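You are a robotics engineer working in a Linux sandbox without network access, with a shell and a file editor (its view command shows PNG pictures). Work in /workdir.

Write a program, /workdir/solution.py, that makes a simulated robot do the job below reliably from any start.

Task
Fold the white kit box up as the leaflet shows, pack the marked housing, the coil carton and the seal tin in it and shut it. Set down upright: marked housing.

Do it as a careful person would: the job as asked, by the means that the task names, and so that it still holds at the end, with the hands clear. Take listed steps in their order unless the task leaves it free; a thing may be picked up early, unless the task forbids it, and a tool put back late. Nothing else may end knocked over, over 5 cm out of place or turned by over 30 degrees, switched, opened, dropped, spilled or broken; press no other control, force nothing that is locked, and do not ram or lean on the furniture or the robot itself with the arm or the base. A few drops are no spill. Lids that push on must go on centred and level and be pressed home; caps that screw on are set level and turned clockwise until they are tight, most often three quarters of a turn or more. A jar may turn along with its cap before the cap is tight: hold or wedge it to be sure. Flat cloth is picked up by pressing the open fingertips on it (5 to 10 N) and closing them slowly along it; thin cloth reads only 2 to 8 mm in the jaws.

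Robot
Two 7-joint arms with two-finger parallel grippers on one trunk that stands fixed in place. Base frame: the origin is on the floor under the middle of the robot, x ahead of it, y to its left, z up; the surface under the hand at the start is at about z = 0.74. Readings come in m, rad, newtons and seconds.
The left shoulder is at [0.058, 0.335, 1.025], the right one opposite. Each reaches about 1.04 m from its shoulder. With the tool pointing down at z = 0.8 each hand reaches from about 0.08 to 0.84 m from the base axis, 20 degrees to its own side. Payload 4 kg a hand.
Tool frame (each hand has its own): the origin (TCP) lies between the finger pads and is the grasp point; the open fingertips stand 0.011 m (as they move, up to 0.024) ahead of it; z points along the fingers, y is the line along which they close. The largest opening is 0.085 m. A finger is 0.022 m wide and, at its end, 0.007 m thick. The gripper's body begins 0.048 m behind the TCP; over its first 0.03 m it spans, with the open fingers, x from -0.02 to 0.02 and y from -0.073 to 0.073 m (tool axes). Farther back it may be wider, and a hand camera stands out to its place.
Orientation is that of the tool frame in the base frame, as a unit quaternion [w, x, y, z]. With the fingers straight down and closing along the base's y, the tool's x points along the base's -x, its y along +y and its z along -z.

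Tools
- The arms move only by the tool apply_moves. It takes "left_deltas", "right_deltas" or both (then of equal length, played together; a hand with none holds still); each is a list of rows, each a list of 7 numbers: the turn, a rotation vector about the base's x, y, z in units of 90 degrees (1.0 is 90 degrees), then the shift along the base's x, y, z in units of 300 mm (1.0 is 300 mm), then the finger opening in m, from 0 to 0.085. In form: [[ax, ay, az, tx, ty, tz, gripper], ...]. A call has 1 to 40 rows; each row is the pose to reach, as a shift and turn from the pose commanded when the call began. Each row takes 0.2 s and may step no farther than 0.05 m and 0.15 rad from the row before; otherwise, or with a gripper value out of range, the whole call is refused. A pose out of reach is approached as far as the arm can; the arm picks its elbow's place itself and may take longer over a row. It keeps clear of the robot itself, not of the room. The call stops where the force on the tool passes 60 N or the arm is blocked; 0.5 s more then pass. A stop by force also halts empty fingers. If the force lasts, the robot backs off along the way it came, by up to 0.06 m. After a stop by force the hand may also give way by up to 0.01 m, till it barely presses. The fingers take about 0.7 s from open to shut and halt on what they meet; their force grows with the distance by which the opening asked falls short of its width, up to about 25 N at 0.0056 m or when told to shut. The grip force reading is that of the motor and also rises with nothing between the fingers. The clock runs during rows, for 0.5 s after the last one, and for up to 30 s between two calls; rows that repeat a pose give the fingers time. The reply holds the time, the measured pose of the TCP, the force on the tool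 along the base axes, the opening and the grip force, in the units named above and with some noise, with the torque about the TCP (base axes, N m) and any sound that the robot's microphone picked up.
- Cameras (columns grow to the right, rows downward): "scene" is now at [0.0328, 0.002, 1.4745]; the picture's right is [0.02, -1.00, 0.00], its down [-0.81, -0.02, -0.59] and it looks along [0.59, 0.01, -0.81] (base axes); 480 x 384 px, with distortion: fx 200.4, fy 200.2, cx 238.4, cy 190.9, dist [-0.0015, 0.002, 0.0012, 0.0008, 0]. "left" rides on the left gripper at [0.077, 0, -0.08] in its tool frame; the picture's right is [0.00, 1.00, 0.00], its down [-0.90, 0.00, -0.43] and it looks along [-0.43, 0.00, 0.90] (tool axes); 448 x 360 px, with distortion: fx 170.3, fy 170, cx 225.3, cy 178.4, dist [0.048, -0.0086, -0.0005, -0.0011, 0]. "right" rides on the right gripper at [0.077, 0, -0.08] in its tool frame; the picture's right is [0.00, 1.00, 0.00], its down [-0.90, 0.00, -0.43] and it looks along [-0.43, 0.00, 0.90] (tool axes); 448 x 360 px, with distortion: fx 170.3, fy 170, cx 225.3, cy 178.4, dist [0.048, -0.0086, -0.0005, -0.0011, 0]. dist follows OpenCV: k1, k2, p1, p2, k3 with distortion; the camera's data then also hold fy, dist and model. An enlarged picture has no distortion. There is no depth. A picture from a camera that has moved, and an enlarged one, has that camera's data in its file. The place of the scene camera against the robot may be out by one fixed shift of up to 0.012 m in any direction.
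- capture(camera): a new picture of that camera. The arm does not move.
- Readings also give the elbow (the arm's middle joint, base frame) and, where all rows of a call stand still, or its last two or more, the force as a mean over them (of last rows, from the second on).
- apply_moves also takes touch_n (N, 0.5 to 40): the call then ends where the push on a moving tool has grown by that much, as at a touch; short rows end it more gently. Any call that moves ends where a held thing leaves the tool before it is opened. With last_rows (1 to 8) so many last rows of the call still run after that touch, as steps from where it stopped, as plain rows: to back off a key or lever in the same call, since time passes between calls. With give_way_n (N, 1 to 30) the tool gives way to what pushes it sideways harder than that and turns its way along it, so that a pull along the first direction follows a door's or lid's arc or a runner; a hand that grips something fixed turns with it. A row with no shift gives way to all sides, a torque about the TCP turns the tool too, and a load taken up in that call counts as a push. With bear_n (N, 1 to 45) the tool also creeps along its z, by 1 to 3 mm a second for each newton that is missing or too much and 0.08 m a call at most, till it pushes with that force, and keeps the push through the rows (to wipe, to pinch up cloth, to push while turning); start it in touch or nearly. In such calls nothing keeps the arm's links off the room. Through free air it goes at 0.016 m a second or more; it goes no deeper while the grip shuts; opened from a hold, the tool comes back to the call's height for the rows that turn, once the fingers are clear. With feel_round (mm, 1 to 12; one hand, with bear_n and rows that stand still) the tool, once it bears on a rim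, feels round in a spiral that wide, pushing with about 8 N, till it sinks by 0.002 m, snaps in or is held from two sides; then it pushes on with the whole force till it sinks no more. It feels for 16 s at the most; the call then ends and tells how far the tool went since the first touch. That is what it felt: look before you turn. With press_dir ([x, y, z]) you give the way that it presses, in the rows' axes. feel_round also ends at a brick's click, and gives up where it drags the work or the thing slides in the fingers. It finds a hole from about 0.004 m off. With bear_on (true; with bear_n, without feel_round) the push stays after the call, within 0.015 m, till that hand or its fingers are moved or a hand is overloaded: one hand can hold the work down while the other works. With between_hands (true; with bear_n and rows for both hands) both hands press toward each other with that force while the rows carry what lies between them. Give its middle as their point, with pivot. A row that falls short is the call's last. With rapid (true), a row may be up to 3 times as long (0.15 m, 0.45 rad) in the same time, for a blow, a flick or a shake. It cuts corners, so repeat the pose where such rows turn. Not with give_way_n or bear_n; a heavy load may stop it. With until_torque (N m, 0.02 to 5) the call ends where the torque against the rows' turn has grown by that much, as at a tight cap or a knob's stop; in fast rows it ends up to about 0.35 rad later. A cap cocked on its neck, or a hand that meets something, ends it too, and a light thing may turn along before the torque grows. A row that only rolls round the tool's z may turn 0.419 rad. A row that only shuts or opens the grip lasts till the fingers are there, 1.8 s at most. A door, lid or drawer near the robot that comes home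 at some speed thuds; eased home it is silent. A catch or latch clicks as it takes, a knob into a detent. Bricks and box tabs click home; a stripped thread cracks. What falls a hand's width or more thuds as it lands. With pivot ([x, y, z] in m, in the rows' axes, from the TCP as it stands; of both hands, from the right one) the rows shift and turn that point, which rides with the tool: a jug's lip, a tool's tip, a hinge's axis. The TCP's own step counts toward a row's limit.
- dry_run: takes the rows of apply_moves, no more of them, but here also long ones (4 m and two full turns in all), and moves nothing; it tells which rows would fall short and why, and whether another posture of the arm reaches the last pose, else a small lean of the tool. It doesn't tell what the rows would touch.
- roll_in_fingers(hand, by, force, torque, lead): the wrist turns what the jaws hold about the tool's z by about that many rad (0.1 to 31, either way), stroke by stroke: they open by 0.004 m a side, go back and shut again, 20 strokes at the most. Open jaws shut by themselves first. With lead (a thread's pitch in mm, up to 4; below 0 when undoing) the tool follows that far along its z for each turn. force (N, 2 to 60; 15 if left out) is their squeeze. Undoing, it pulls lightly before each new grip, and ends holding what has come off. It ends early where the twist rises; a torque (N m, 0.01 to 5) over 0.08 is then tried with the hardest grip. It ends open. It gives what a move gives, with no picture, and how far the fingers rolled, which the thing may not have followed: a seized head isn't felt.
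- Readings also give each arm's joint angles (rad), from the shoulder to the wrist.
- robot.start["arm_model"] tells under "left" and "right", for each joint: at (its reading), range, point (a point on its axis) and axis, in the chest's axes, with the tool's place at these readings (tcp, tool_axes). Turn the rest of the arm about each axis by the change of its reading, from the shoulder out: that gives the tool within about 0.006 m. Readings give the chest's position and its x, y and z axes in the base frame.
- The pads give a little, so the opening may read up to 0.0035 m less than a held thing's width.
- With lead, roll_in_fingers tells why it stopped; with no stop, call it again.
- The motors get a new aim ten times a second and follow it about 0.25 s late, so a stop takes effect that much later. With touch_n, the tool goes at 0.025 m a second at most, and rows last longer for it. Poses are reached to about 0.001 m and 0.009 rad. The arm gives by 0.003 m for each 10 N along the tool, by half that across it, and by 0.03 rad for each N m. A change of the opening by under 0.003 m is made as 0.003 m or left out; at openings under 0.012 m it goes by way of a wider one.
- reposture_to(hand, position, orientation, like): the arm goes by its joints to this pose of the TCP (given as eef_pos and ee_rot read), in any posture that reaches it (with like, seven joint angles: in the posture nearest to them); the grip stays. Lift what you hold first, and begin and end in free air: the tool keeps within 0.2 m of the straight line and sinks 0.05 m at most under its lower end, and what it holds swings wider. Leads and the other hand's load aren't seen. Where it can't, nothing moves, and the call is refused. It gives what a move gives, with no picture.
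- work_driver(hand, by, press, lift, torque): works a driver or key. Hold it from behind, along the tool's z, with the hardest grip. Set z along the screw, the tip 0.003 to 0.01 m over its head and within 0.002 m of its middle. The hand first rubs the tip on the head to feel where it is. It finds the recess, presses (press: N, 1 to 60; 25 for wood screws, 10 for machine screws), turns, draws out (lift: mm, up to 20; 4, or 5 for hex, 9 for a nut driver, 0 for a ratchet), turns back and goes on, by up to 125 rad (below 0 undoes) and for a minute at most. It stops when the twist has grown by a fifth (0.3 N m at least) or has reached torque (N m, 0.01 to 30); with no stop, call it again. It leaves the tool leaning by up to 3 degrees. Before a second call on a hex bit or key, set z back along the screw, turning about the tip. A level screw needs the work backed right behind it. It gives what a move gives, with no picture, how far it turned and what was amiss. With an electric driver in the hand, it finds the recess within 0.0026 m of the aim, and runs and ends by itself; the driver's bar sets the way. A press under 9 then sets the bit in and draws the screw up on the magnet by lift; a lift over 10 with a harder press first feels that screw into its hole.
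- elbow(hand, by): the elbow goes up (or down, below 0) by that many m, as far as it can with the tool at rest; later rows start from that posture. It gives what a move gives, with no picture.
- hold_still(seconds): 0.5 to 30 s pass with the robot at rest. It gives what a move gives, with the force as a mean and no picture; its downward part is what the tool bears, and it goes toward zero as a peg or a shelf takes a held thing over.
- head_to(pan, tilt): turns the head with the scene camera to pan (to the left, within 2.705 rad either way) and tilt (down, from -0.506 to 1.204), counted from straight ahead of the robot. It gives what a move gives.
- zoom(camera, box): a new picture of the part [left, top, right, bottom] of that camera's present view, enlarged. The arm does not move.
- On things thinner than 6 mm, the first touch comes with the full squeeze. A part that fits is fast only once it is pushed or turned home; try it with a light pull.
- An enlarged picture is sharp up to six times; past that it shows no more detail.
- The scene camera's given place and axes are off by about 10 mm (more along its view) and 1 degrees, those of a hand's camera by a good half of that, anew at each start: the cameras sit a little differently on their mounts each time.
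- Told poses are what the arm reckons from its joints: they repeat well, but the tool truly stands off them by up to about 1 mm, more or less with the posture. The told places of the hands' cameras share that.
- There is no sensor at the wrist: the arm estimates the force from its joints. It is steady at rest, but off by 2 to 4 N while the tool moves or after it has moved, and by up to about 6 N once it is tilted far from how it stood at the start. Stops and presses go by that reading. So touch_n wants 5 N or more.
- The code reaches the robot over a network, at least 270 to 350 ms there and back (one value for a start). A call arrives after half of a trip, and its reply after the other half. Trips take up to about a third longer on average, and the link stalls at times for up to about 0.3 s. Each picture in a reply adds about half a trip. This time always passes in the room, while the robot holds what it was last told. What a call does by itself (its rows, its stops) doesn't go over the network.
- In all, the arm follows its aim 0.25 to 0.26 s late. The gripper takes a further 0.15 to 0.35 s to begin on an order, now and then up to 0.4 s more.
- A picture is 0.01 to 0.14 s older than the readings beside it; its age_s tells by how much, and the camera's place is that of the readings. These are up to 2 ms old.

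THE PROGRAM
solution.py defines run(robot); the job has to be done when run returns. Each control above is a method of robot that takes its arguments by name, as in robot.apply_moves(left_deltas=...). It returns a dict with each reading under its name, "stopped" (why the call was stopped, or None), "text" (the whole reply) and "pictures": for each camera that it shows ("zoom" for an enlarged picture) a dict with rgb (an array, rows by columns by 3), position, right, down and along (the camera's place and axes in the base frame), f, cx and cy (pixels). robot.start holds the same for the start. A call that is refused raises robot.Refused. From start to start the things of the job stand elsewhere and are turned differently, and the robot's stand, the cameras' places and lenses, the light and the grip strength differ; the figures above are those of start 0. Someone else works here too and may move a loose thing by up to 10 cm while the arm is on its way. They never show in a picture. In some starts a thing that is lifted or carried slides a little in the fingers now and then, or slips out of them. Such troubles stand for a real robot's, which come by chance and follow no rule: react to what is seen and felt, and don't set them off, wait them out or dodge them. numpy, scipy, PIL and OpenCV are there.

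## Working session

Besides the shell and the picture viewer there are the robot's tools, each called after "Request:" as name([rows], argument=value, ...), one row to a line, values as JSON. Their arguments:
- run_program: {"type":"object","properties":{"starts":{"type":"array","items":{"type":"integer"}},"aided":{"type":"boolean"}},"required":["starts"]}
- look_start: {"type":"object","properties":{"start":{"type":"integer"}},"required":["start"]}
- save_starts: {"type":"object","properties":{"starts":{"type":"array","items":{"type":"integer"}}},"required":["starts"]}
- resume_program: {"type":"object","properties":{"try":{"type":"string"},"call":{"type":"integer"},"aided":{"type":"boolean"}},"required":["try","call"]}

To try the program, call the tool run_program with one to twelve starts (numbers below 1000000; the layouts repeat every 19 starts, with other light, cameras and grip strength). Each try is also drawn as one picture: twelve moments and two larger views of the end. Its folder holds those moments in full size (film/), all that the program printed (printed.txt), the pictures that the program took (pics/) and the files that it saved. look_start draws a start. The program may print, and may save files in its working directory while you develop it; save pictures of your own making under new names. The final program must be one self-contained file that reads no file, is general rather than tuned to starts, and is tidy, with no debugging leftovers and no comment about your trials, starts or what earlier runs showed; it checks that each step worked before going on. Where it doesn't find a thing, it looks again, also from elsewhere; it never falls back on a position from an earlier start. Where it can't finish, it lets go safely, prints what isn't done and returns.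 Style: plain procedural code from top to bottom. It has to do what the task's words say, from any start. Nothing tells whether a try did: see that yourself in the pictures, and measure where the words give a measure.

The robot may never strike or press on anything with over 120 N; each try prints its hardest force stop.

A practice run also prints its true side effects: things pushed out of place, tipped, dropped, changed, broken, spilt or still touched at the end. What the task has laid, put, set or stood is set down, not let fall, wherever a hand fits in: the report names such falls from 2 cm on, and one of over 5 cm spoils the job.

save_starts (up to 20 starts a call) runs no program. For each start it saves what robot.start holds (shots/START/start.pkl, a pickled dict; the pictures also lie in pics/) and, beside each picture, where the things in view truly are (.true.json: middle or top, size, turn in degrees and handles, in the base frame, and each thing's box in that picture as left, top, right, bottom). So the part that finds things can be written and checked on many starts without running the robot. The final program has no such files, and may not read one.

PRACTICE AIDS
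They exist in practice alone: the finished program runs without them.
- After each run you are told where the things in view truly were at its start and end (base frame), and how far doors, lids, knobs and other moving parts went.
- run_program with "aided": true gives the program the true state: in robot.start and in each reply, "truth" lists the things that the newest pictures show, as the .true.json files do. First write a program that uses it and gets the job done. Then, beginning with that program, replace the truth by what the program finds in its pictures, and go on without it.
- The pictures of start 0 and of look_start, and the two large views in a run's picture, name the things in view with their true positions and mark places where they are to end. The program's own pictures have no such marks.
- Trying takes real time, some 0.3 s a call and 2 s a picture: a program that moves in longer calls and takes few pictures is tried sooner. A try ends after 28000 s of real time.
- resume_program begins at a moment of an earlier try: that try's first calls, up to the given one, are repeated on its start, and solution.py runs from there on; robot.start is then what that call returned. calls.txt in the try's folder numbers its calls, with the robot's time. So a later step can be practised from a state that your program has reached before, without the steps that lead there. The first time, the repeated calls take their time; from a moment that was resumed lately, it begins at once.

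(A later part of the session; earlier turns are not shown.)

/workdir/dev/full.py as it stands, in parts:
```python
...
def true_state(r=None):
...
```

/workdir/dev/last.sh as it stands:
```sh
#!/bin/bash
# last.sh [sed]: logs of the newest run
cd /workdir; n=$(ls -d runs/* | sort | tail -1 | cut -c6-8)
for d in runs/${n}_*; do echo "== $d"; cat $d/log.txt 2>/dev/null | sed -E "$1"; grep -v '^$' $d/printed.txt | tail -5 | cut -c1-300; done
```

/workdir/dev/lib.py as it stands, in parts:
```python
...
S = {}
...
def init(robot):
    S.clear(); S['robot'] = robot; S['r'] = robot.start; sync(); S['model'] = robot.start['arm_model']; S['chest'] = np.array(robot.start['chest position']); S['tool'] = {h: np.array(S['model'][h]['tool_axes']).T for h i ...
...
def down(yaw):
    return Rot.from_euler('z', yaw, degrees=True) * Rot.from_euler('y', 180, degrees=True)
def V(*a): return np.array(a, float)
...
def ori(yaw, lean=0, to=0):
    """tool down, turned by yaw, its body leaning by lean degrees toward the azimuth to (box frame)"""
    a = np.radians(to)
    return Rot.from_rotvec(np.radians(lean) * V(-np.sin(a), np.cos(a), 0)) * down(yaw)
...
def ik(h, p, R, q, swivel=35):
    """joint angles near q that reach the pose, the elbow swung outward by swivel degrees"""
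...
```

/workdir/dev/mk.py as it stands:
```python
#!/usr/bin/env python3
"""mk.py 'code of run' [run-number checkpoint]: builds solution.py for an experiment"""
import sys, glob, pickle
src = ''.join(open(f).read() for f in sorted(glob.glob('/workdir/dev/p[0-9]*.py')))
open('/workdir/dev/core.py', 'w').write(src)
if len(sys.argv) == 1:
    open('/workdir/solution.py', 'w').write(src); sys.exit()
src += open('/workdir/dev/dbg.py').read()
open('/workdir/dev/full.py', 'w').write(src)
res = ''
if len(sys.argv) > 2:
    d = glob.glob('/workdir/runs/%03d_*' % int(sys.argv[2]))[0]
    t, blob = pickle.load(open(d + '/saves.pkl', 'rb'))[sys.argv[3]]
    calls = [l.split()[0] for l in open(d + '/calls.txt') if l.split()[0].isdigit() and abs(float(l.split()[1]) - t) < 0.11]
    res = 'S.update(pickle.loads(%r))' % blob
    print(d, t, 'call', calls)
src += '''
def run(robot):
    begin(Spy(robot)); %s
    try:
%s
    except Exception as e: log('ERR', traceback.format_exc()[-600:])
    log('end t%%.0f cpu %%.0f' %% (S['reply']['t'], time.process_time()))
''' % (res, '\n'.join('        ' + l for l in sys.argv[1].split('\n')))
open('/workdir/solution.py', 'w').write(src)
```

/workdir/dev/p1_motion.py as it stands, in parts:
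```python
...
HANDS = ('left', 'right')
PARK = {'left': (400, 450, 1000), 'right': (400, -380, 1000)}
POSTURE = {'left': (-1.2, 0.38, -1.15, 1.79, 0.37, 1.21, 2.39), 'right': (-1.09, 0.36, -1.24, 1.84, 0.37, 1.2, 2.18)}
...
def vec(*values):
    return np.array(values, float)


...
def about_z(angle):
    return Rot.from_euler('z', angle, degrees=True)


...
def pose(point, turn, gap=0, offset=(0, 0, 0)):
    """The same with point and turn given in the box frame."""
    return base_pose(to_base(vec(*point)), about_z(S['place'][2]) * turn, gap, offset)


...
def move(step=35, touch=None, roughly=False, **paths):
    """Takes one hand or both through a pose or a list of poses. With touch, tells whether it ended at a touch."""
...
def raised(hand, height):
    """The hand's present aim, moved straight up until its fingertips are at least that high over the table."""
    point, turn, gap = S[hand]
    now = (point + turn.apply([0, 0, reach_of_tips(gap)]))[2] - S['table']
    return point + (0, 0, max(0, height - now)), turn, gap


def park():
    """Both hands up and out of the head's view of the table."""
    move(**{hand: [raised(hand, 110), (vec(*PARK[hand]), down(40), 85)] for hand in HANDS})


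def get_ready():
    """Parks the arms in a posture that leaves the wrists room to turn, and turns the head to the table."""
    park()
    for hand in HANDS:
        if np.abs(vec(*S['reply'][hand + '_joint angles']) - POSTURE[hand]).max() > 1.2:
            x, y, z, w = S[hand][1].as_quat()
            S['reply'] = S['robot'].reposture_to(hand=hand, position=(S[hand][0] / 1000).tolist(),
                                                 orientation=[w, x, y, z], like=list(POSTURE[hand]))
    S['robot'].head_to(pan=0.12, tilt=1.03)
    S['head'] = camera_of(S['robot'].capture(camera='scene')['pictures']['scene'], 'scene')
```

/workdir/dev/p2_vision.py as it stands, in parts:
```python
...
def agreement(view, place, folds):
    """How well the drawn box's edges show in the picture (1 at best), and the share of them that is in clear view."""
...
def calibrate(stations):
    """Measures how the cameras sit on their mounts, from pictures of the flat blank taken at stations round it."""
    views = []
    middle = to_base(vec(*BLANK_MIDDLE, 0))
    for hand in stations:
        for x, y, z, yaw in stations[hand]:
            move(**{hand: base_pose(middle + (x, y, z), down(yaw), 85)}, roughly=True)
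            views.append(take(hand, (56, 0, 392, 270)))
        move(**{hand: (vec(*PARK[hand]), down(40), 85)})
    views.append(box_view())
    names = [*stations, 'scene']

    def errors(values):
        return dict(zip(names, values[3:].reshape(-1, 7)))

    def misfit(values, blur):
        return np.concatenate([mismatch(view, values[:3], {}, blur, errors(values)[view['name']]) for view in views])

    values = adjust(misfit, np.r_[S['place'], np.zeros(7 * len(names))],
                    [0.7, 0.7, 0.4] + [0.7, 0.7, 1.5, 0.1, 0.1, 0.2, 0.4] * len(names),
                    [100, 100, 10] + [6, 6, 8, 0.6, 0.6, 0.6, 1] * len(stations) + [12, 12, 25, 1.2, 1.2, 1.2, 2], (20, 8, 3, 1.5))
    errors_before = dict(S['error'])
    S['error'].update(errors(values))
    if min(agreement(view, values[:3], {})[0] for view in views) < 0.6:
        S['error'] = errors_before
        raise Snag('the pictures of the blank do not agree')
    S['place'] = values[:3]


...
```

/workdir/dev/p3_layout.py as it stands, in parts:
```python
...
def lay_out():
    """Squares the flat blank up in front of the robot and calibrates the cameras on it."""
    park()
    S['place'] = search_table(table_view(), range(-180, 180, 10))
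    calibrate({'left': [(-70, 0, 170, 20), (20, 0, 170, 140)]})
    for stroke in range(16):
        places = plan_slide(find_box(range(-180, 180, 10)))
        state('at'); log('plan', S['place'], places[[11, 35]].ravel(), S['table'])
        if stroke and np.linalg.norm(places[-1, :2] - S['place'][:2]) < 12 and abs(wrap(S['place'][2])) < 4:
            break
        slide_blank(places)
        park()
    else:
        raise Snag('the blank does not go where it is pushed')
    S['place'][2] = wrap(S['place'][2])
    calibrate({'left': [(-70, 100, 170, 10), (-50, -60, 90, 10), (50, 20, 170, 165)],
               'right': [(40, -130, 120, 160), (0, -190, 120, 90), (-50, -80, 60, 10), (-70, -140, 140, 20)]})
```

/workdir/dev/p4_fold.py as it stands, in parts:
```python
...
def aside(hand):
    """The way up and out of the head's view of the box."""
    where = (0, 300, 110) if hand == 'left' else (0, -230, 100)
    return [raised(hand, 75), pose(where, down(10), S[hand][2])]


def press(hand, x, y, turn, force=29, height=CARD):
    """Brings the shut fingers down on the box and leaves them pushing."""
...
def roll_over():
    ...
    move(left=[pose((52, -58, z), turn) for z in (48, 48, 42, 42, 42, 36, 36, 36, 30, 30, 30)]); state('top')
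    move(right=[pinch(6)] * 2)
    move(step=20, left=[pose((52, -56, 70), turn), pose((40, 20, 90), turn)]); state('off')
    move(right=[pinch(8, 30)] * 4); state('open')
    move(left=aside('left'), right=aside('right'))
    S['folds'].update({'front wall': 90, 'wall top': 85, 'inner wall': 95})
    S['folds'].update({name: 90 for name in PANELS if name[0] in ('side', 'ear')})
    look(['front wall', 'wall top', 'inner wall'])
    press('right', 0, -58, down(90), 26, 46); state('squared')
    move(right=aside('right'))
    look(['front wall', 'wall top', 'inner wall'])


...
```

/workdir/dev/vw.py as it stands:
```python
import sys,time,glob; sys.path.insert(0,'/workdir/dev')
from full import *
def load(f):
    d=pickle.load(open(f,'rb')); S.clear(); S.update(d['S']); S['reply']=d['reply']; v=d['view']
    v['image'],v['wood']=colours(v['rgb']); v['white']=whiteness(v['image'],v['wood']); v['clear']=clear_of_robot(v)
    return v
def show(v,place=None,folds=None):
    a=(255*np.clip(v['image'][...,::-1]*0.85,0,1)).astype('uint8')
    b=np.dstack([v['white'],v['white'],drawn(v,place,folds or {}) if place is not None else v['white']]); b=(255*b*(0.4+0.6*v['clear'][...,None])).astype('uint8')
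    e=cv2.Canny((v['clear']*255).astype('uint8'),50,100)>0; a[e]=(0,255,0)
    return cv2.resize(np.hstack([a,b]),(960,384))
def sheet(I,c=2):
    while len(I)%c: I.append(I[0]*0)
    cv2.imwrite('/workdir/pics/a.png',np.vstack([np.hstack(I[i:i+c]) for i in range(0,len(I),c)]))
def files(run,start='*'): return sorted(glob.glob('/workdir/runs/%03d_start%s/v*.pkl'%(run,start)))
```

```bash
cd /workdir; python3 - <<'E'
import sys; sys.path.insert(0,'/workdir/dev')
from lib import *
import pickle
class R: start=pickle.load(open('/workdir/shots/12/start.pkl','rb'))
init(R); np.set_printoptions(precision=2)
for h,q0 in (('right',[-0.09,0.33,-0.74,1.46,0.22,1.44,2.48]),('left',[-0.44,0.59,-1.19,1.39,0.55,1.52,2.42])):
  for x,y in ((.43,.14),(.43,.25),(.53,.18),(.3,-.18),(.7,-.2),(.45,-.25)) if h=='right' else ((.43,.14),(.43,.5),(.3,.3)):
    print(h,x,y,[ik(h,V(x,y,.77),down(a),q0,25)[0][6].round(2) for a in (-90,0,90)], ik(h,V(x,y,.77),down(0),q0,25)[0])
print(ik('right',V(.454,.09,.80),ori(90,22,-90),[-0.09,0.33,-0.74,1.46,0.22,1.44,2.48],25))
print(ik('right',V(.4,-.38,1.0),down(-40),[-0.09,0.33,-0.74,1.46,0.22,1.44,2.48],25))
print(S['model']['right']['range'])
E
python3 - <<'E'
import sys; sys.path.insert(0,'/workdir/dev')
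from vw import *
F=files(41,14)[-8:]; I=[]
for f in F:
    v=load(f); p=true_state()[0]; print(v['name'],v['wood']*100,agreement(v,p,{})); I.append(show(v,p))
sheet(I)
E
```

```text
right 0.43 0.14 [np.float64(0.34), np.float64(1.92), np.float64(-2.8)] [ 0.67  1.03 -0.49  1.23  0.5   1.    1.92]
right 0.43 0.25 [np.float64(0.4), np.float64(1.98), np.float64(-2.74)] [ 0.88  1.23 -0.43  0.7   0.43  1.27  1.98]
right 0.53 0.18 [np.float64(0.59), np.float64(2.16), np.float64(-2.55)] [ 0.71  1.25 -0.43  0.65  0.42  1.3   2.16]
right 0.3 -0.18 [np.float64(-0.1), np.float64(1.47), np.float64(3.04)] [ 0.04  0.67 -0.7   2.37  1.09  0.47  1.47]
right 0.7 -0.2 [np.float64(1.14), np.float64(2.71), np.float64(-2.0)] [ 0.03  1.14 -0.46  0.94  0.46  1.15  2.71]
right 0.45 -0.25 [np.float64(0.65), np.float64(2.22), np.float64(-2.49)] [-0.23  0.76 -0.63  2.    0.77  0.63  2.22]
left 0.43 0.14 [np.float64(-2.71), np.float64(2.0), np.float64(0.43)] [ 0.06  0.78 -0.62  1.94  0.73  0.66  2.  ]
left 0.43 0.5 [np.float64(-1.83), np.float64(2.88), np.float64(1.31)] [-0.86  0.77 -0.62  1.97  0.75  0.64  2.88]
left 0.3 0.3 [np.float64(-3.03), np.float64(1.68), np.float64(0.11)] [-0.41  0.65 -0.72  2.5   1.29  0.43  1.68]
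(array([ 0.31,  0.86, -0.57,  1.65,  0.26,  0.48, -2.44]), np.float64(5.39945342925151e-06))
(array([-1.09,  0.36, -1.24,  1.84,  0.37,  1.2 ,  2.18]), np.float64(1.946859515467858e-05))
[[-3.05433, 3.05433], [-2.19911, 2.19911], [-3.05433, 3.05433], [0.03491, 2.53073], [-3.05433, 3.05433], [-2.04204, 2.04204], [-3.05433, 3.05433]]
left [53.6 44.2 33.9] (np.float32(0.6688678), np.float32(0.7711017))
left [56.9 47.5 38. ] (np.float32(0.67763436), np.float32(0.81700814))
left [52.  42.8 32.7] (np.float32(0.7522613), np.float32(0.81040716))
right [49.4 42.7 34. ] (np.float32(-0.32880947), np.float32(0.40111345))
right [48.8 40.5 30.8] (np.float32(-0.11102128), np.float32(0.63699895))
right [56.5 47.5 38.3] (np.float32(0.07791292), np.float32(0.88107383))
right [51.1 41.9 31.8] (np.float32(0.17107886), np.float32(0.7070409))
scene [53.2 43.5 32.7] (np.float32(0.59383), np.float32(1.0))
```

View /workdir/pics/a.png

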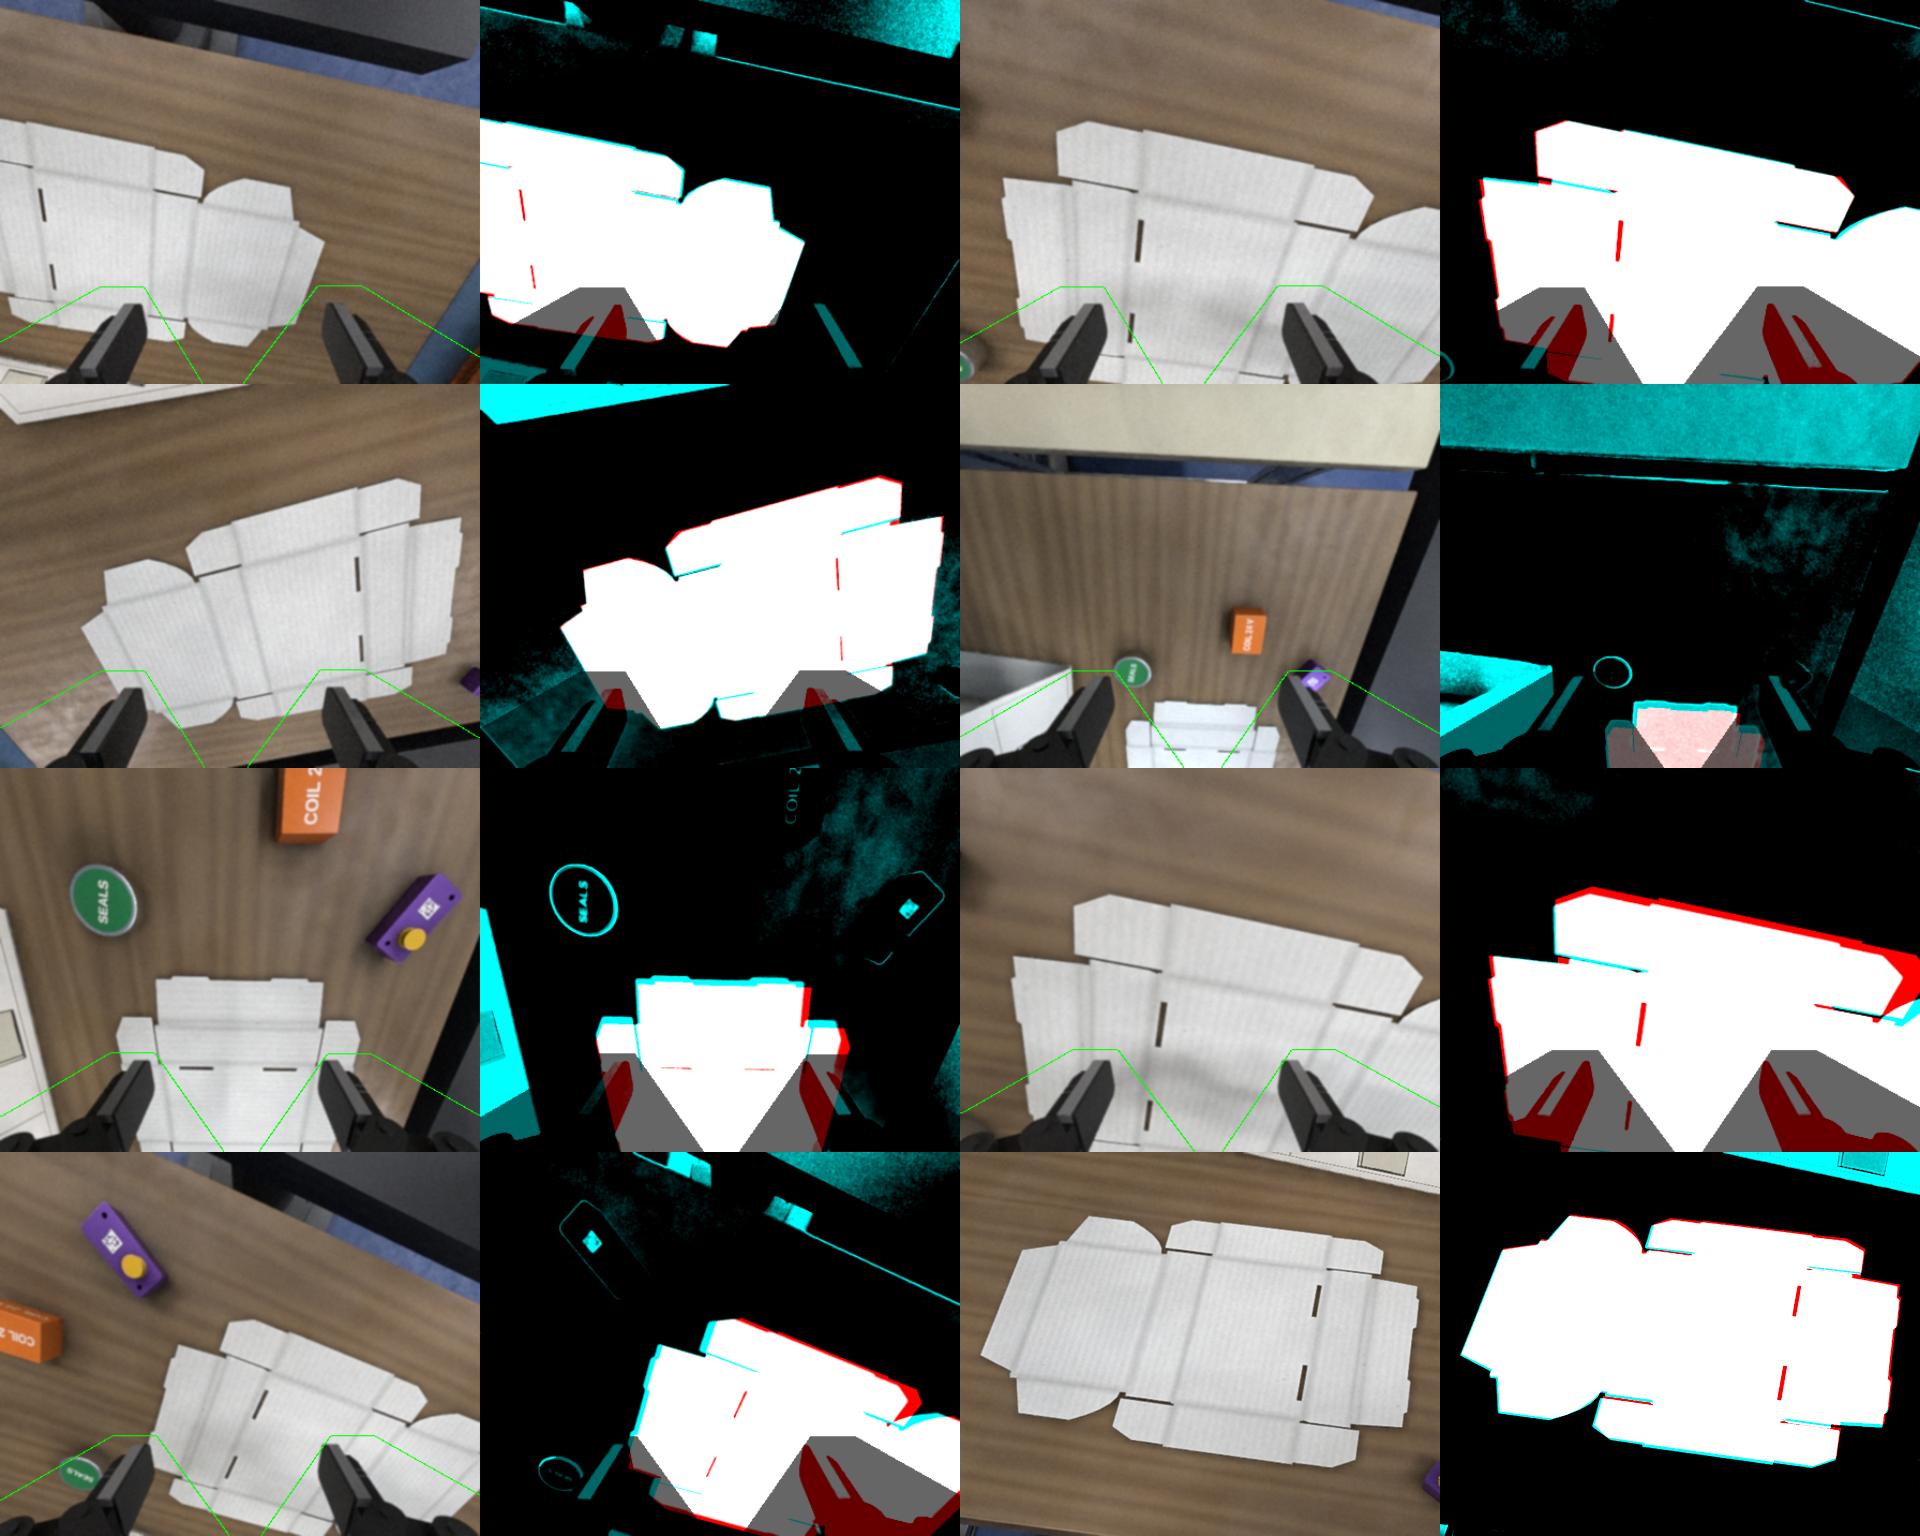

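```bash
cd /workdir; python3 - <<'E'
s=open('dev/p1_motion.py').read()
s=s.replace("PARK = {'left': (400, 450, 1000), 'right': (400, -380, 1000)}","SIDE = {'left': 1, 'right': -1}\nPARK = {'left': (400, 450, 1000), 'right': (400, -380, 1000)}")
a=s.index("def park():"); b=s.index("def get_ready")
s=s[:a]+'''def way_back(hand, goal, height):
    """The way straight up and on to a goal pose, turning the way round that takes the wrist off its stop."""
    lifted = raised(hand, height)
    wound = np.degrees(2.0 - S['reply'][hand + '_joint angles'][6])
    if wound < 120:
        return [lifted, goal]
    return [lifted, ((lifted[0] + goal[0]) / 2, about_z(-SIDE[hand] * wound / 2) * lifted[1], goal[2]), goal]


def park(hands=HANDS):
    """Takes hands up and out of the head's view of the table."""
    move(**{hand: way_back(hand, (vec(*PARK[hand]), down(40 * SIDE[hand]), 85), 110) for hand in hands})


'''+s[b:]
s=s.replace('''    park()
    for hand in HANDS:
        if np.abs(''','''    move(roughly=True, **{hand: (vec(*PARK[hand]), down(40 * SIDE[hand]), 85) for hand in HANDS})
    for hand in HANDS:
        if np.abs(''')
s=s.replace('''            x, y, z, w = S[hand][1].as_quat()
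''','''            S[hand] = vec(*PARK[hand]), down(40 * SIDE[hand]), 85
            x, y, z, w = S[hand][1].as_quat()
''')
open('dev/p1_motion.py','w').write(s)
s=open('dev/p2_vision.py').read()
s=s.replace("        move(**{hand: (vec(*PARK[hand]), down(40), 85)})\n","        park([hand])\n")
open('dev/p2_vision.py','w').write(s)
s=open('dev/p3_layout.py').read()
s=s.replace("[(40, -130, 120, 160), (0, -190, 120, 90), (-50, -80, 60, 10), (-70, -140, 140, 20)]","[(-60, -110, 140, -10), (-50, -70, 60, -10), (0, -80, 120, -90), (40, -110, 120, -170)]")
open('dev/p3_layout.py','w').write(s)
s=open('dev/p4_fold.py').read()
s=s.replace("    return [raised(hand, 75), pose(where, down(10), S[hand][2])]","    return way_back(hand, pose(where, down(10 * SIDE[hand]), S[hand][2]), 75)")
s=s.replace("press('right', 0, -58, down(90), 26, 46)","press('right', 0, -58, down(0), 26, 46)")
open('dev/p4_fold.py','w').write(s)
E
python3 dev/mk.py "get_ready(); lay_out(); state('cal'); log(S['error'])
for f in (raise_sides, turn_ears_in, raise_front, roll_over, raise_wings, raise_flap): checkpoint(f.__name__); log(f.__name__); f()
checkpoint('folded')"
```

```text
(no output)
```

Request:
run_program(starts=[9,14,15], aided=true)

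```text
start 9: the program ran to its end; ended at 111 s after 45 calls; force stops 0; side effects: kit box is still touched; picture: runs/042_start9/film.png
truly, at the start (base frame, m): white kit box middle [0.458, 0.259, 0.741], turned -13.0 degrees; marked housing middle [0.495, -0.148, 0.756], turned -162.0 degrees; white kit box inside top [0.458, 0.261, 0.743], turned -13.0 degrees; coil carton middle [0.524, -0.039, 0.755], turned 77.0 degrees; seal tin middle [0.377, 0.044, 0.75], turned -128.0 degrees; white kit box inner wall middle [0.428, 0.13, 0.741], turned to 0.0 degrees (shut 90.0, open 0.0); white kit box back wall middle [0.476, 0.341, 0.741], turned to -0.0 degrees (shut 90.0, open 0.0); white kit box wall top middle [0.433, 0.154, 0.741], turned to -0.0 degrees (shut 90.0, open 0.0); white kit box left back ear middle [0.376, 0.363, 0.741], turned to 0.0 degrees (shut 90.0, open 0.0); white kit box left side middle [0.357, 0.282, 0.741], turned to 0.0 degrees (shut 90.0, open 0.0); white kit box lid middle [0.494, 0.417, 0.741], turned to -0.0 degrees (shut 90.0, open 0.0); white kit box right front ear middle [0.539, 0.153, 0.741], turned to -0.0 degrees (shut 90.0, open 0.0); white kit box front wall middle [0.439, 0.178, 0.741], turned to -0.0 degrees (shut 90.0, open 0.0); white kit box right back ear middle [0.576, 0.317, 0.741], turned to 0.0 degrees (shut 90.0, open 0.0); white kit box right side middle [0.558, 0.236, 0.741], turned to 0.0 degrees (shut 90.0, open 0.0); white kit box left lid wing middle [0.404, 0.44, 0.741], turned to 0.0 degrees (shut 90.0, open 0.0)
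truly, at the end (base frame, m): white kit box middle [0.458, 0.252, 0.741], turned -4.0 degrees; marked housing middle [0.495, -0.148, 0.756], turned -162.0 degrees; white kit box inside top [0.458, 0.254, 0.743], turned -4.0 degrees; coil carton middle [0.524, -0.039, 0.755], turned 77.0 degrees; seal tin middle [0.377, 0.044, 0.75], turned -128.0 degrees; white kit box front wall middle [0.452, 0.169, 0.742], turned to 0.2 degrees (shut 90.0, open 0.0); white kit box left side middle [0.355, 0.259, 0.745], turned to 10.2 degrees (shut 90.0, open 0.0); white kit box wall top middle [0.451, 0.144, 0.742], turned to -0.0 degrees (shut 90.0, open 0.0); white kit box left back ear middle [0.361, 0.341, 0.745], turned to 0.4 degrees (shut 90.0, open 0.0); white kit box inner wall middle [0.449, 0.12, 0.742], turned to -0.0 degrees (shut 90.0, open 0.0); white kit box left front ear middle [0.35, 0.174, 0.745], turned to 0.3 degrees (shut 90.0, open 0.0); white kit box right front ear middle [0.555, 0.161, 0.742], turned to 0.0 degrees (shut 90.0, open 0.0); white kit box right side middle [0.561, 0.246, 0.741], turned to 0.0 degrees (shut 90.0, open 0.0); white kit box back wall middle [0.463, 0.335, 0.741], turned to 0.0 degrees (shut 90.0, open 0.0); white kit box left lid wing middle [0.376, 0.422, 0.742], turned to 0.0 degrees (shut 90.0, open 0.0); white kit box right back ear middle [0.566, 0.328, 0.742], turned to 0.0 degrees (shut 90.0, open 0.0)
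truly, parts that move: white kit box inner wall turns from 90 (shut) to 0 (open) degrees: 0 at the start, 0 to 0 on the way, -0 at the end; white kit box back wall turns from 90 (shut) to 0 (open) degrees: -0 at the start, -0 to -0 on the way, 0 at the end; white kit box wall top turns from 90 (shut) to 0 (open) degrees: -0 at the start, -0 to -0 on the way, -0 at the end; white kit box left back ear turns from 90 (shut) to 0 (open) degrees: 0 at the start, 0 to 0.4 on the way, 0.4 at the end; white kit box left side turns from 90 (shut) to 0 (open) degrees: 0 at the start, 0 to 31 on the way, 10.2 at the end; white kit box lid turns from 90 (shut) to 0 (open) degrees: -0 at the start, -0 to -0 on the way, -0 at the end; white kit box right front ear turns from 90 (shut) to 0 (open) degrees: -0 at the start, -0 to -0 on the way, 0 at the end; white kit box front wall turns from 90 (shut) to 0 (open) degrees: -0 at the start, -0 to 0.2 on the way, 0.2 at the end

start 14: the program ran to its end; ended at 309 s after 122 calls; force stops 0; side effects: none; picture: runs/042_start14/film.png
truly, at the start (base frame, m): white kit box middle [0.363, 0.138, 0.741], turned -11.0 degrees; marked housing middle [0.266, -0.067, 0.756], turned -124.0 degrees; white kit box inside top [0.364, 0.14, 0.743], turned -11.0 degrees; coil carton middle [0.356, -0.143, 0.755], turned -89.0 degrees; seal tin middle [0.5, -0.079, 0.75], turned -103.0 degrees; white kit box right back ear middle [0.48, 0.199, 0.741], turned to 0.0 degrees (shut 90.0, open 0.0); white kit box right lid wing middle [0.486, 0.281, 0.741], turned to 0.0 degrees (shut 90.0, open 0.0); white kit box right side middle [0.464, 0.118, 0.741], turned to 0.0 degrees (shut 90.0, open 0.0); leaflet middle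 [0.711, 0.123, 0.873], turned -98.0 degrees; white kit box back wall middle [0.379, 0.22, 0.741], turned to -0.0 degrees (shut 90.0, open 0.0); white kit box lid middle [0.394, 0.296, 0.741], turned to -0.0 degrees (shut 90.0, open 0.0); white kit box right front ear middle [0.448, 0.035, 0.741], turned to -0.0 degrees (shut 90.0, open 0.0); white kit box lid flap middle [0.409, 0.369, 0.741], turned to 0.0 degrees (shut 90.0, open 0.0); white kit box front wall middle [0.347, 0.056, 0.741], turned to -0.0 degrees (shut 90.0, open 0.0); white kit box wall top middle [0.342, 0.032, 0.741], turned to -0.0 degrees (shut 90.0, open 0.0); white kit box left back ear middle [0.278, 0.239, 0.741], turned to 0.0 degrees (shut 90.0, open 0.0)
truly, at the end (base frame, m): white kit box middle [0.442, -0.106, 0.769], turned -16.0 degrees; marked housing middle [0.266, -0.067, 0.756], turned -124.0 degrees; white kit box inside top [0.443, -0.104, 0.77], turned -16.0 degrees; coil carton middle [0.356, -0.143, 0.755], turned -89.0 degrees; seal tin middle [0.5, -0.079, 0.75], turned -103.0 degrees; red air hose middle [0.41, -0.435, 0.743]; white kit box wall top middle [0.419, -0.186, 0.815], turned to 37.5 degrees (shut 90.0, open 0.0); red plug middle [0.291, -0.405, 0.747], turned -90.0 degrees; white kit box inner wall middle [0.425, -0.166, 0.824], turned to 69.6 degrees (shut 90.0, open 0.0); red plug middle [0.291, -0.465, 0.747], turned -90.0 degrees; white kit box front wall middle [0.423, -0.176, 0.793], turned to 52.3 degrees (shut 90.0, open 0.0); white kit box right front ear middle [0.484, -0.176, 0.802], turned to 87.1 degrees (shut 90.0, open 0.0); yellow plug middle [0.291, -0.525, 0.747], turned -90.0 degrees; white kit box right side middle [0.526, -0.127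, 0.79], turned to 78.2 degrees (shut 90.0, open 0.0); white kit box left side middle [0.36, -0.08, 0.789], turned to 77.6 degrees (shut 90.0, open 0.0); white kit box right back ear middle [0.521, -0.058, 0.788], turned to 72.8 degrees (shut 90.0, open 0.0)
truly, parts that move: white kit box right back ear turns from 90 (shut) to 0 (open) degrees: 0 at the start, 0 to 157.8 on the way, 72.8 at the end; white kit box right lid wing turns from 90 (shut) to 0 (open) degrees: 0 at the start, 0 to 0 on the way, -0 at the end; white kit box right side turns from 90 (shut) to 0 (open) degrees: 0 at the start, 0 to 132.4 on the way, 78.2 at the end; white kit box back wall turns from 90 (shut) to 0 (open) degrees: -0 at the start, -0.8 to 0.6 on the way, -0.8 at the end; white kit box lid turns from 90 (shut) to 0 (open) degrees: -0 at the start, -0.1 to -0 on the way, 0 at the end; white kit box right front ear turns from 90 (shut) to 0 (open) degrees: -0 at the start, -0.1 to 153.4 on the way, 87.1 at the end; white kit box lid flap turns from 90 (shut) to 0 (open) degrees: 0 at the start, 0 to 0 on the way, 0 at the end; white kit box front wall turns from 90 (shut) to 0 (open) degrees: -0 at the start, -0 to 92.3 on the way, 52.3 at the end

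start 15: the program ran to its end; ended at 361 s after 151 calls; force stops 0; side effects: none; picture: runs/042_start15/film.png
truly, at the start (base frame, m): white kit box middle [0.504, 0.144, 0.741], turned -15.0 degrees; marked housing middle [0.576, -0.134, 0.756], turned 166.0 degrees; white kit box inside top [0.504, 0.146, 0.743], turned -15.0 degrees; coil carton middle [0.414, -0.126, 0.755], turned -100.0 degrees; seal tin middle [0.707, -0.068, 0.75], turned 133.0 degrees; white kit box lid middle [0.545, 0.3, 0.741], turned to -0.0 degrees (shut 90.0, open 0.0); white kit box lid flap middle [0.564, 0.371, 0.741], turned to 0.0 degrees (shut 90.0, open 0.0); white kit box back wall middle [0.525, 0.225, 0.741], turned to -0.0 degrees (shut 90.0, open 0.0); white kit box right lid wing middle [0.635, 0.279, 0.741], turned to 0.0 degrees (shut 90.0, open 0.0); white kit box left lid wing middle [0.456, 0.326, 0.741], turned to 0.0 degrees (shut 90.0, open 0.0); white kit box right back ear middle [0.624, 0.198, 0.741], turned to 0.0 degrees (shut 90.0, open 0.0); white kit box left back ear middle [0.425, 0.25, 0.741], turned to 0.0 degrees (shut 90.0, open 0.0); white kit box right side middle [0.604, 0.118, 0.741], turned to 0.0 degrees (shut 90.0, open 0.0); white kit box left side middle [0.404, 0.171, 0.741], turned to 0.0 degrees (shut 90.0, open 0.0); red plug middle [0.441, -0.405, 0.747], turned -90.0 degrees; white kit box front wall middle [0.482, 0.064, 0.741], turned to -0.0 degrees (shut 90.0, open 0.0)
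truly, at the end (base frame, m): white kit box middle [0.513, 0.152, 0.742], turned -6.0 degrees; marked housing middle [0.576, -0.134, 0.756], turned 166.0 degrees; white kit box inside top [0.513, 0.153, 0.743], turned -6.0 degrees; coil carton middle [0.414, -0.126, 0.755], turned -100.0 degrees; seal tin middle [0.707, -0.068, 0.75], turned 133.0 degrees; red plug middle [0.441, -0.405, 0.747], turned -90.0 degrees; red plug middle [0.441, -0.465, 0.747], turned -90.0 degrees; white kit box left lid wing middle [0.438, 0.324, 0.742], turned to 0.1 degrees (shut 90.0, open 0.0); yellow plug middle [0.441, -0.525, 0.747], turned -90.0 degrees; white kit box lid flap middle [0.537, 0.385, 0.742], turned to 0.0 degrees (shut 90.0, open 0.0); red air hose middle [0.56, -0.435, 0.743]; white kit box lid middle [0.53, 0.312, 0.742], turned to 0.0 degrees (shut 90.0, open 0.0); white kit box left back ear middle [0.455, 0.218, 0.769], turned to 85.6 degrees (shut 90.0, open 0.0); white kit box back wall middle [0.522, 0.235, 0.742], turned to -0.0 degrees (shut 90.0, open 0.0); white kit box right lid wing middle [0.622, 0.305, 0.742], turned to 0.3 degrees (shut 90.0, open 0.0); white kit box left side middle [0.426, 0.161, 0.762], turned to 72.6 degrees (shut 90.0, open 0.0)
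truly, parts that move: white kit box lid turns from 90 (shut) to 0 (open) degrees: -0 at the start, -0.4 to 0.2 on the way, 0 at the end; white kit box lid flap turns from 90 (shut) to 0 (open) degrees: 0 at the start, 0 to 0 on the way, 0 at the end; white kit box back wall turns from 90 (shut) to 0 (open) degrees: -0 at the start, -1.1 to 0.8 on the way, -0 at the end; white kit box right lid wing turns from 90 (shut) to 0 (open) degrees: 0 at the start, 0 to 0.3 on the way, 0.3 at the end; white kit box left lid wing turns from 90 (shut) to 0 (open) degrees: 0 at the start, 0 to 0.2 on the way, 0.1 at the end; white kit box right back ear turns from 90 (shut) to 0 (open) degrees: 0 at the start, 0 to 156.3 on the way, 89.4 at the end; white kit box left back ear turns from 90 (shut) to 0 (open) degrees: 0 at the start, 0 to 149.8 on the way, 85.6 at the end; white kit box right side turns from 90 (shut) to 0 (open) degrees: 0 at the start, 0 to 130.8 on the way, 73.3 at the end
```

```bash
cd /workdir; dev/last.sh 's/\|.*//' | grep -E '==|look|ERR|Snag|KEY|scene|^[a-z]|cal|Error' | grep -v plan
```

```text
== runs/042_start14
  cal t83  off -1.1,1.8,-0.7 
{'scene': array([ 0.3, -5.1, 25.4, -0.2, -0. , -0.8, -1.4]), 'left': array([-1.1,  2.2, -0.8,  0.7,  0.6, -0.1, -0.3]), 'right': array([ -1.8,   2.9, -14.8,   0.1,   1. ,  -0.5,   2.6])}
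raise_sides
  look v15 moved 0.6 q0.95 s0.81 err -0.6,1.6,-0.7
  look v16 moved 13.2 q0.84 s0.80 err -1.9,1.6,-1.0 Ls=75(77)
  look v17 moved 0.2 q0.83 s0.82 err -1.8,1.7,-1.0
  look v18 moved 5.1 q0.85 s0.80 err -2.1,1.6,-0.9 Rs=80(78)
turn_ears_in
  look v19 moved 0.1 q0.86 s0.81 err -2.1,1.7,-0.9 RBe=91(91) Rs=77(74)
  look v20 moved 0.3 q0.81 s0.81 err -1.8,1.8,-0.9 LBe=88(87) Ls=74(74)
  look v21 moved 4.0 q0.84 s1.00 err -1.6,1.6,-0.6
  look v22 moved 0.6 q0.82 s0.78 err -1.3,1.8,-0.5
  look v23 moved 0.5 q0.82 s0.79 err -1.4,1.7,-0.5 RFe=89(88) Rs=75(74)
  look v24 moved 0.4 q0.83 s0.80 err -1.2,1.5,-0.4 LFe=88(87) Ls=76(75)
raise_front
  look v25 moved 0.5 q0.74 s0.76 err -1.2,1.7,-0.5 F=26(29) T=24(4) I=24(26)
roll_over
ERR                                                                                              ~^^
    look(['front wall', 'wall top', 'inner wall'])
  File "solution.py", line 857, in look
    d = _look(*a, **k); p, f, T = true_state()
  File "solution.py", line 448, in look
    raise Snag('the box is not to be seen')
<run_path>.Snag: the box is not to be seen
end t308 cpu 18
== runs/042_start15
  cal t79 LBe=1 off -0.9,-0.4,0.0 
{'scene': array([-8.2,  0.3, 17.3, -0.3, -0.4, -0.6,  0.5]), 'left': array([-0.4,  2.9, -3.1, -0.4, -0.1, -0.3,  0.3]), 'right': array([-9.4,  7.8, -6.2, -0. ,  0.3, -0.1,  1.7])}
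raise_sides
  look v15 moved 1.4 q0.96 s0.83 err -0.9,-0.5,-0.0
  look v16 moved 13.6 q0.82 s0.85 err -2.5,-0.7,-0.6 Ls=74(77)
  look v17 moved 0.2 q0.82 s0.84 err -2.6,-0.8,-0.6
  look v18 moved 6.2 q0.84 s0.84 err -3.0,-0.6,-0.6 Rs=80(77)
turn_ears_in
  look v19 moved 0.1 q0.85 s0.84 err -2.9,-0.5,-0.6 RBe=90(90) Rs=76(73)
  look v20 moved 0.4 q0.79 s0.86 err -3.1,-0.5,-0.8 LBe=88(86) Ls=70(74)
  look v21 moved 3.8 q0.80 s1.00 err -2.6,-0.5,-0.5
  look v22 moved 0.7 q0.77 s0.80 err -3.1,-0.3,-0.3
  look v23 moved 0.8 q0.73 s0.81 err -2.8,-0.8,-0.4 RFe=91(92) Rs=75(72)
  look v24 moved 1.6 q0.82 s0.80 err -1.7,-0.7,0.0 LFe=85(86) Ls=73(75)
raise_front
  look v25 moved 2.3 q0.77 s0.76 err -2.6,-0.9,-0.3 F=22(29) T=29(4) I=26(28)
roll_over
  look v28 moved 20.5 q0.58 s1.00 err -8.5,-0.1,-2.3 F=99(46) T=94(5) I=96(30)
  look v31 moved 0.4 q0.61 s1.00 err -8.4,-0.5,-2.3 F=100(46) T=110(5) I=88(30)
raise_wings
  look v36 moved 0.6 q0.56 s1.00 err -8.2,0.5,-2.4
ERR                                                                                                                                 ~^^
    look([('wing', sx)]); state('wing')
  File "solution.py", line 857, in look
    d = _look(*a, **k); p, f, T = true_state()
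  File "solution.py", line 448, in look
    raise Snag('the box is not to be seen')
<run_path>.Snag: the box is not to be seen
end t361 cpu 19
== runs/042_start9
  cal t80  off 0.4,1.2,0.6 
{'scene': array([ 8.8, -4. ,  7.8,  0.1,  0.2,  0.7, -0.3]), 'left': array([ 0.9,  0.7,  3.2, -0.2,  0.1,  0.3,  1.3]), 'right': array([-3.9, -0.1, -0.1, -0.4, -0.2,  0.3,  0.5])}
raise_sides
  look v15 moved 1.5 q0.94 s0.80 err 0.3,1.3,0.4
   KEY left hand out of reach, approached as far as the arm can row 2 (row 2: joint 4 at its end (1 is at the shoulder); short by 0.002 m and 0.07 rad)
ERR ^^
    raise Snag(stop or 'the %s hand does not reach' % short[0])
<run_path>.Snag: the left hand does not reach
end t111 cpu 14
```

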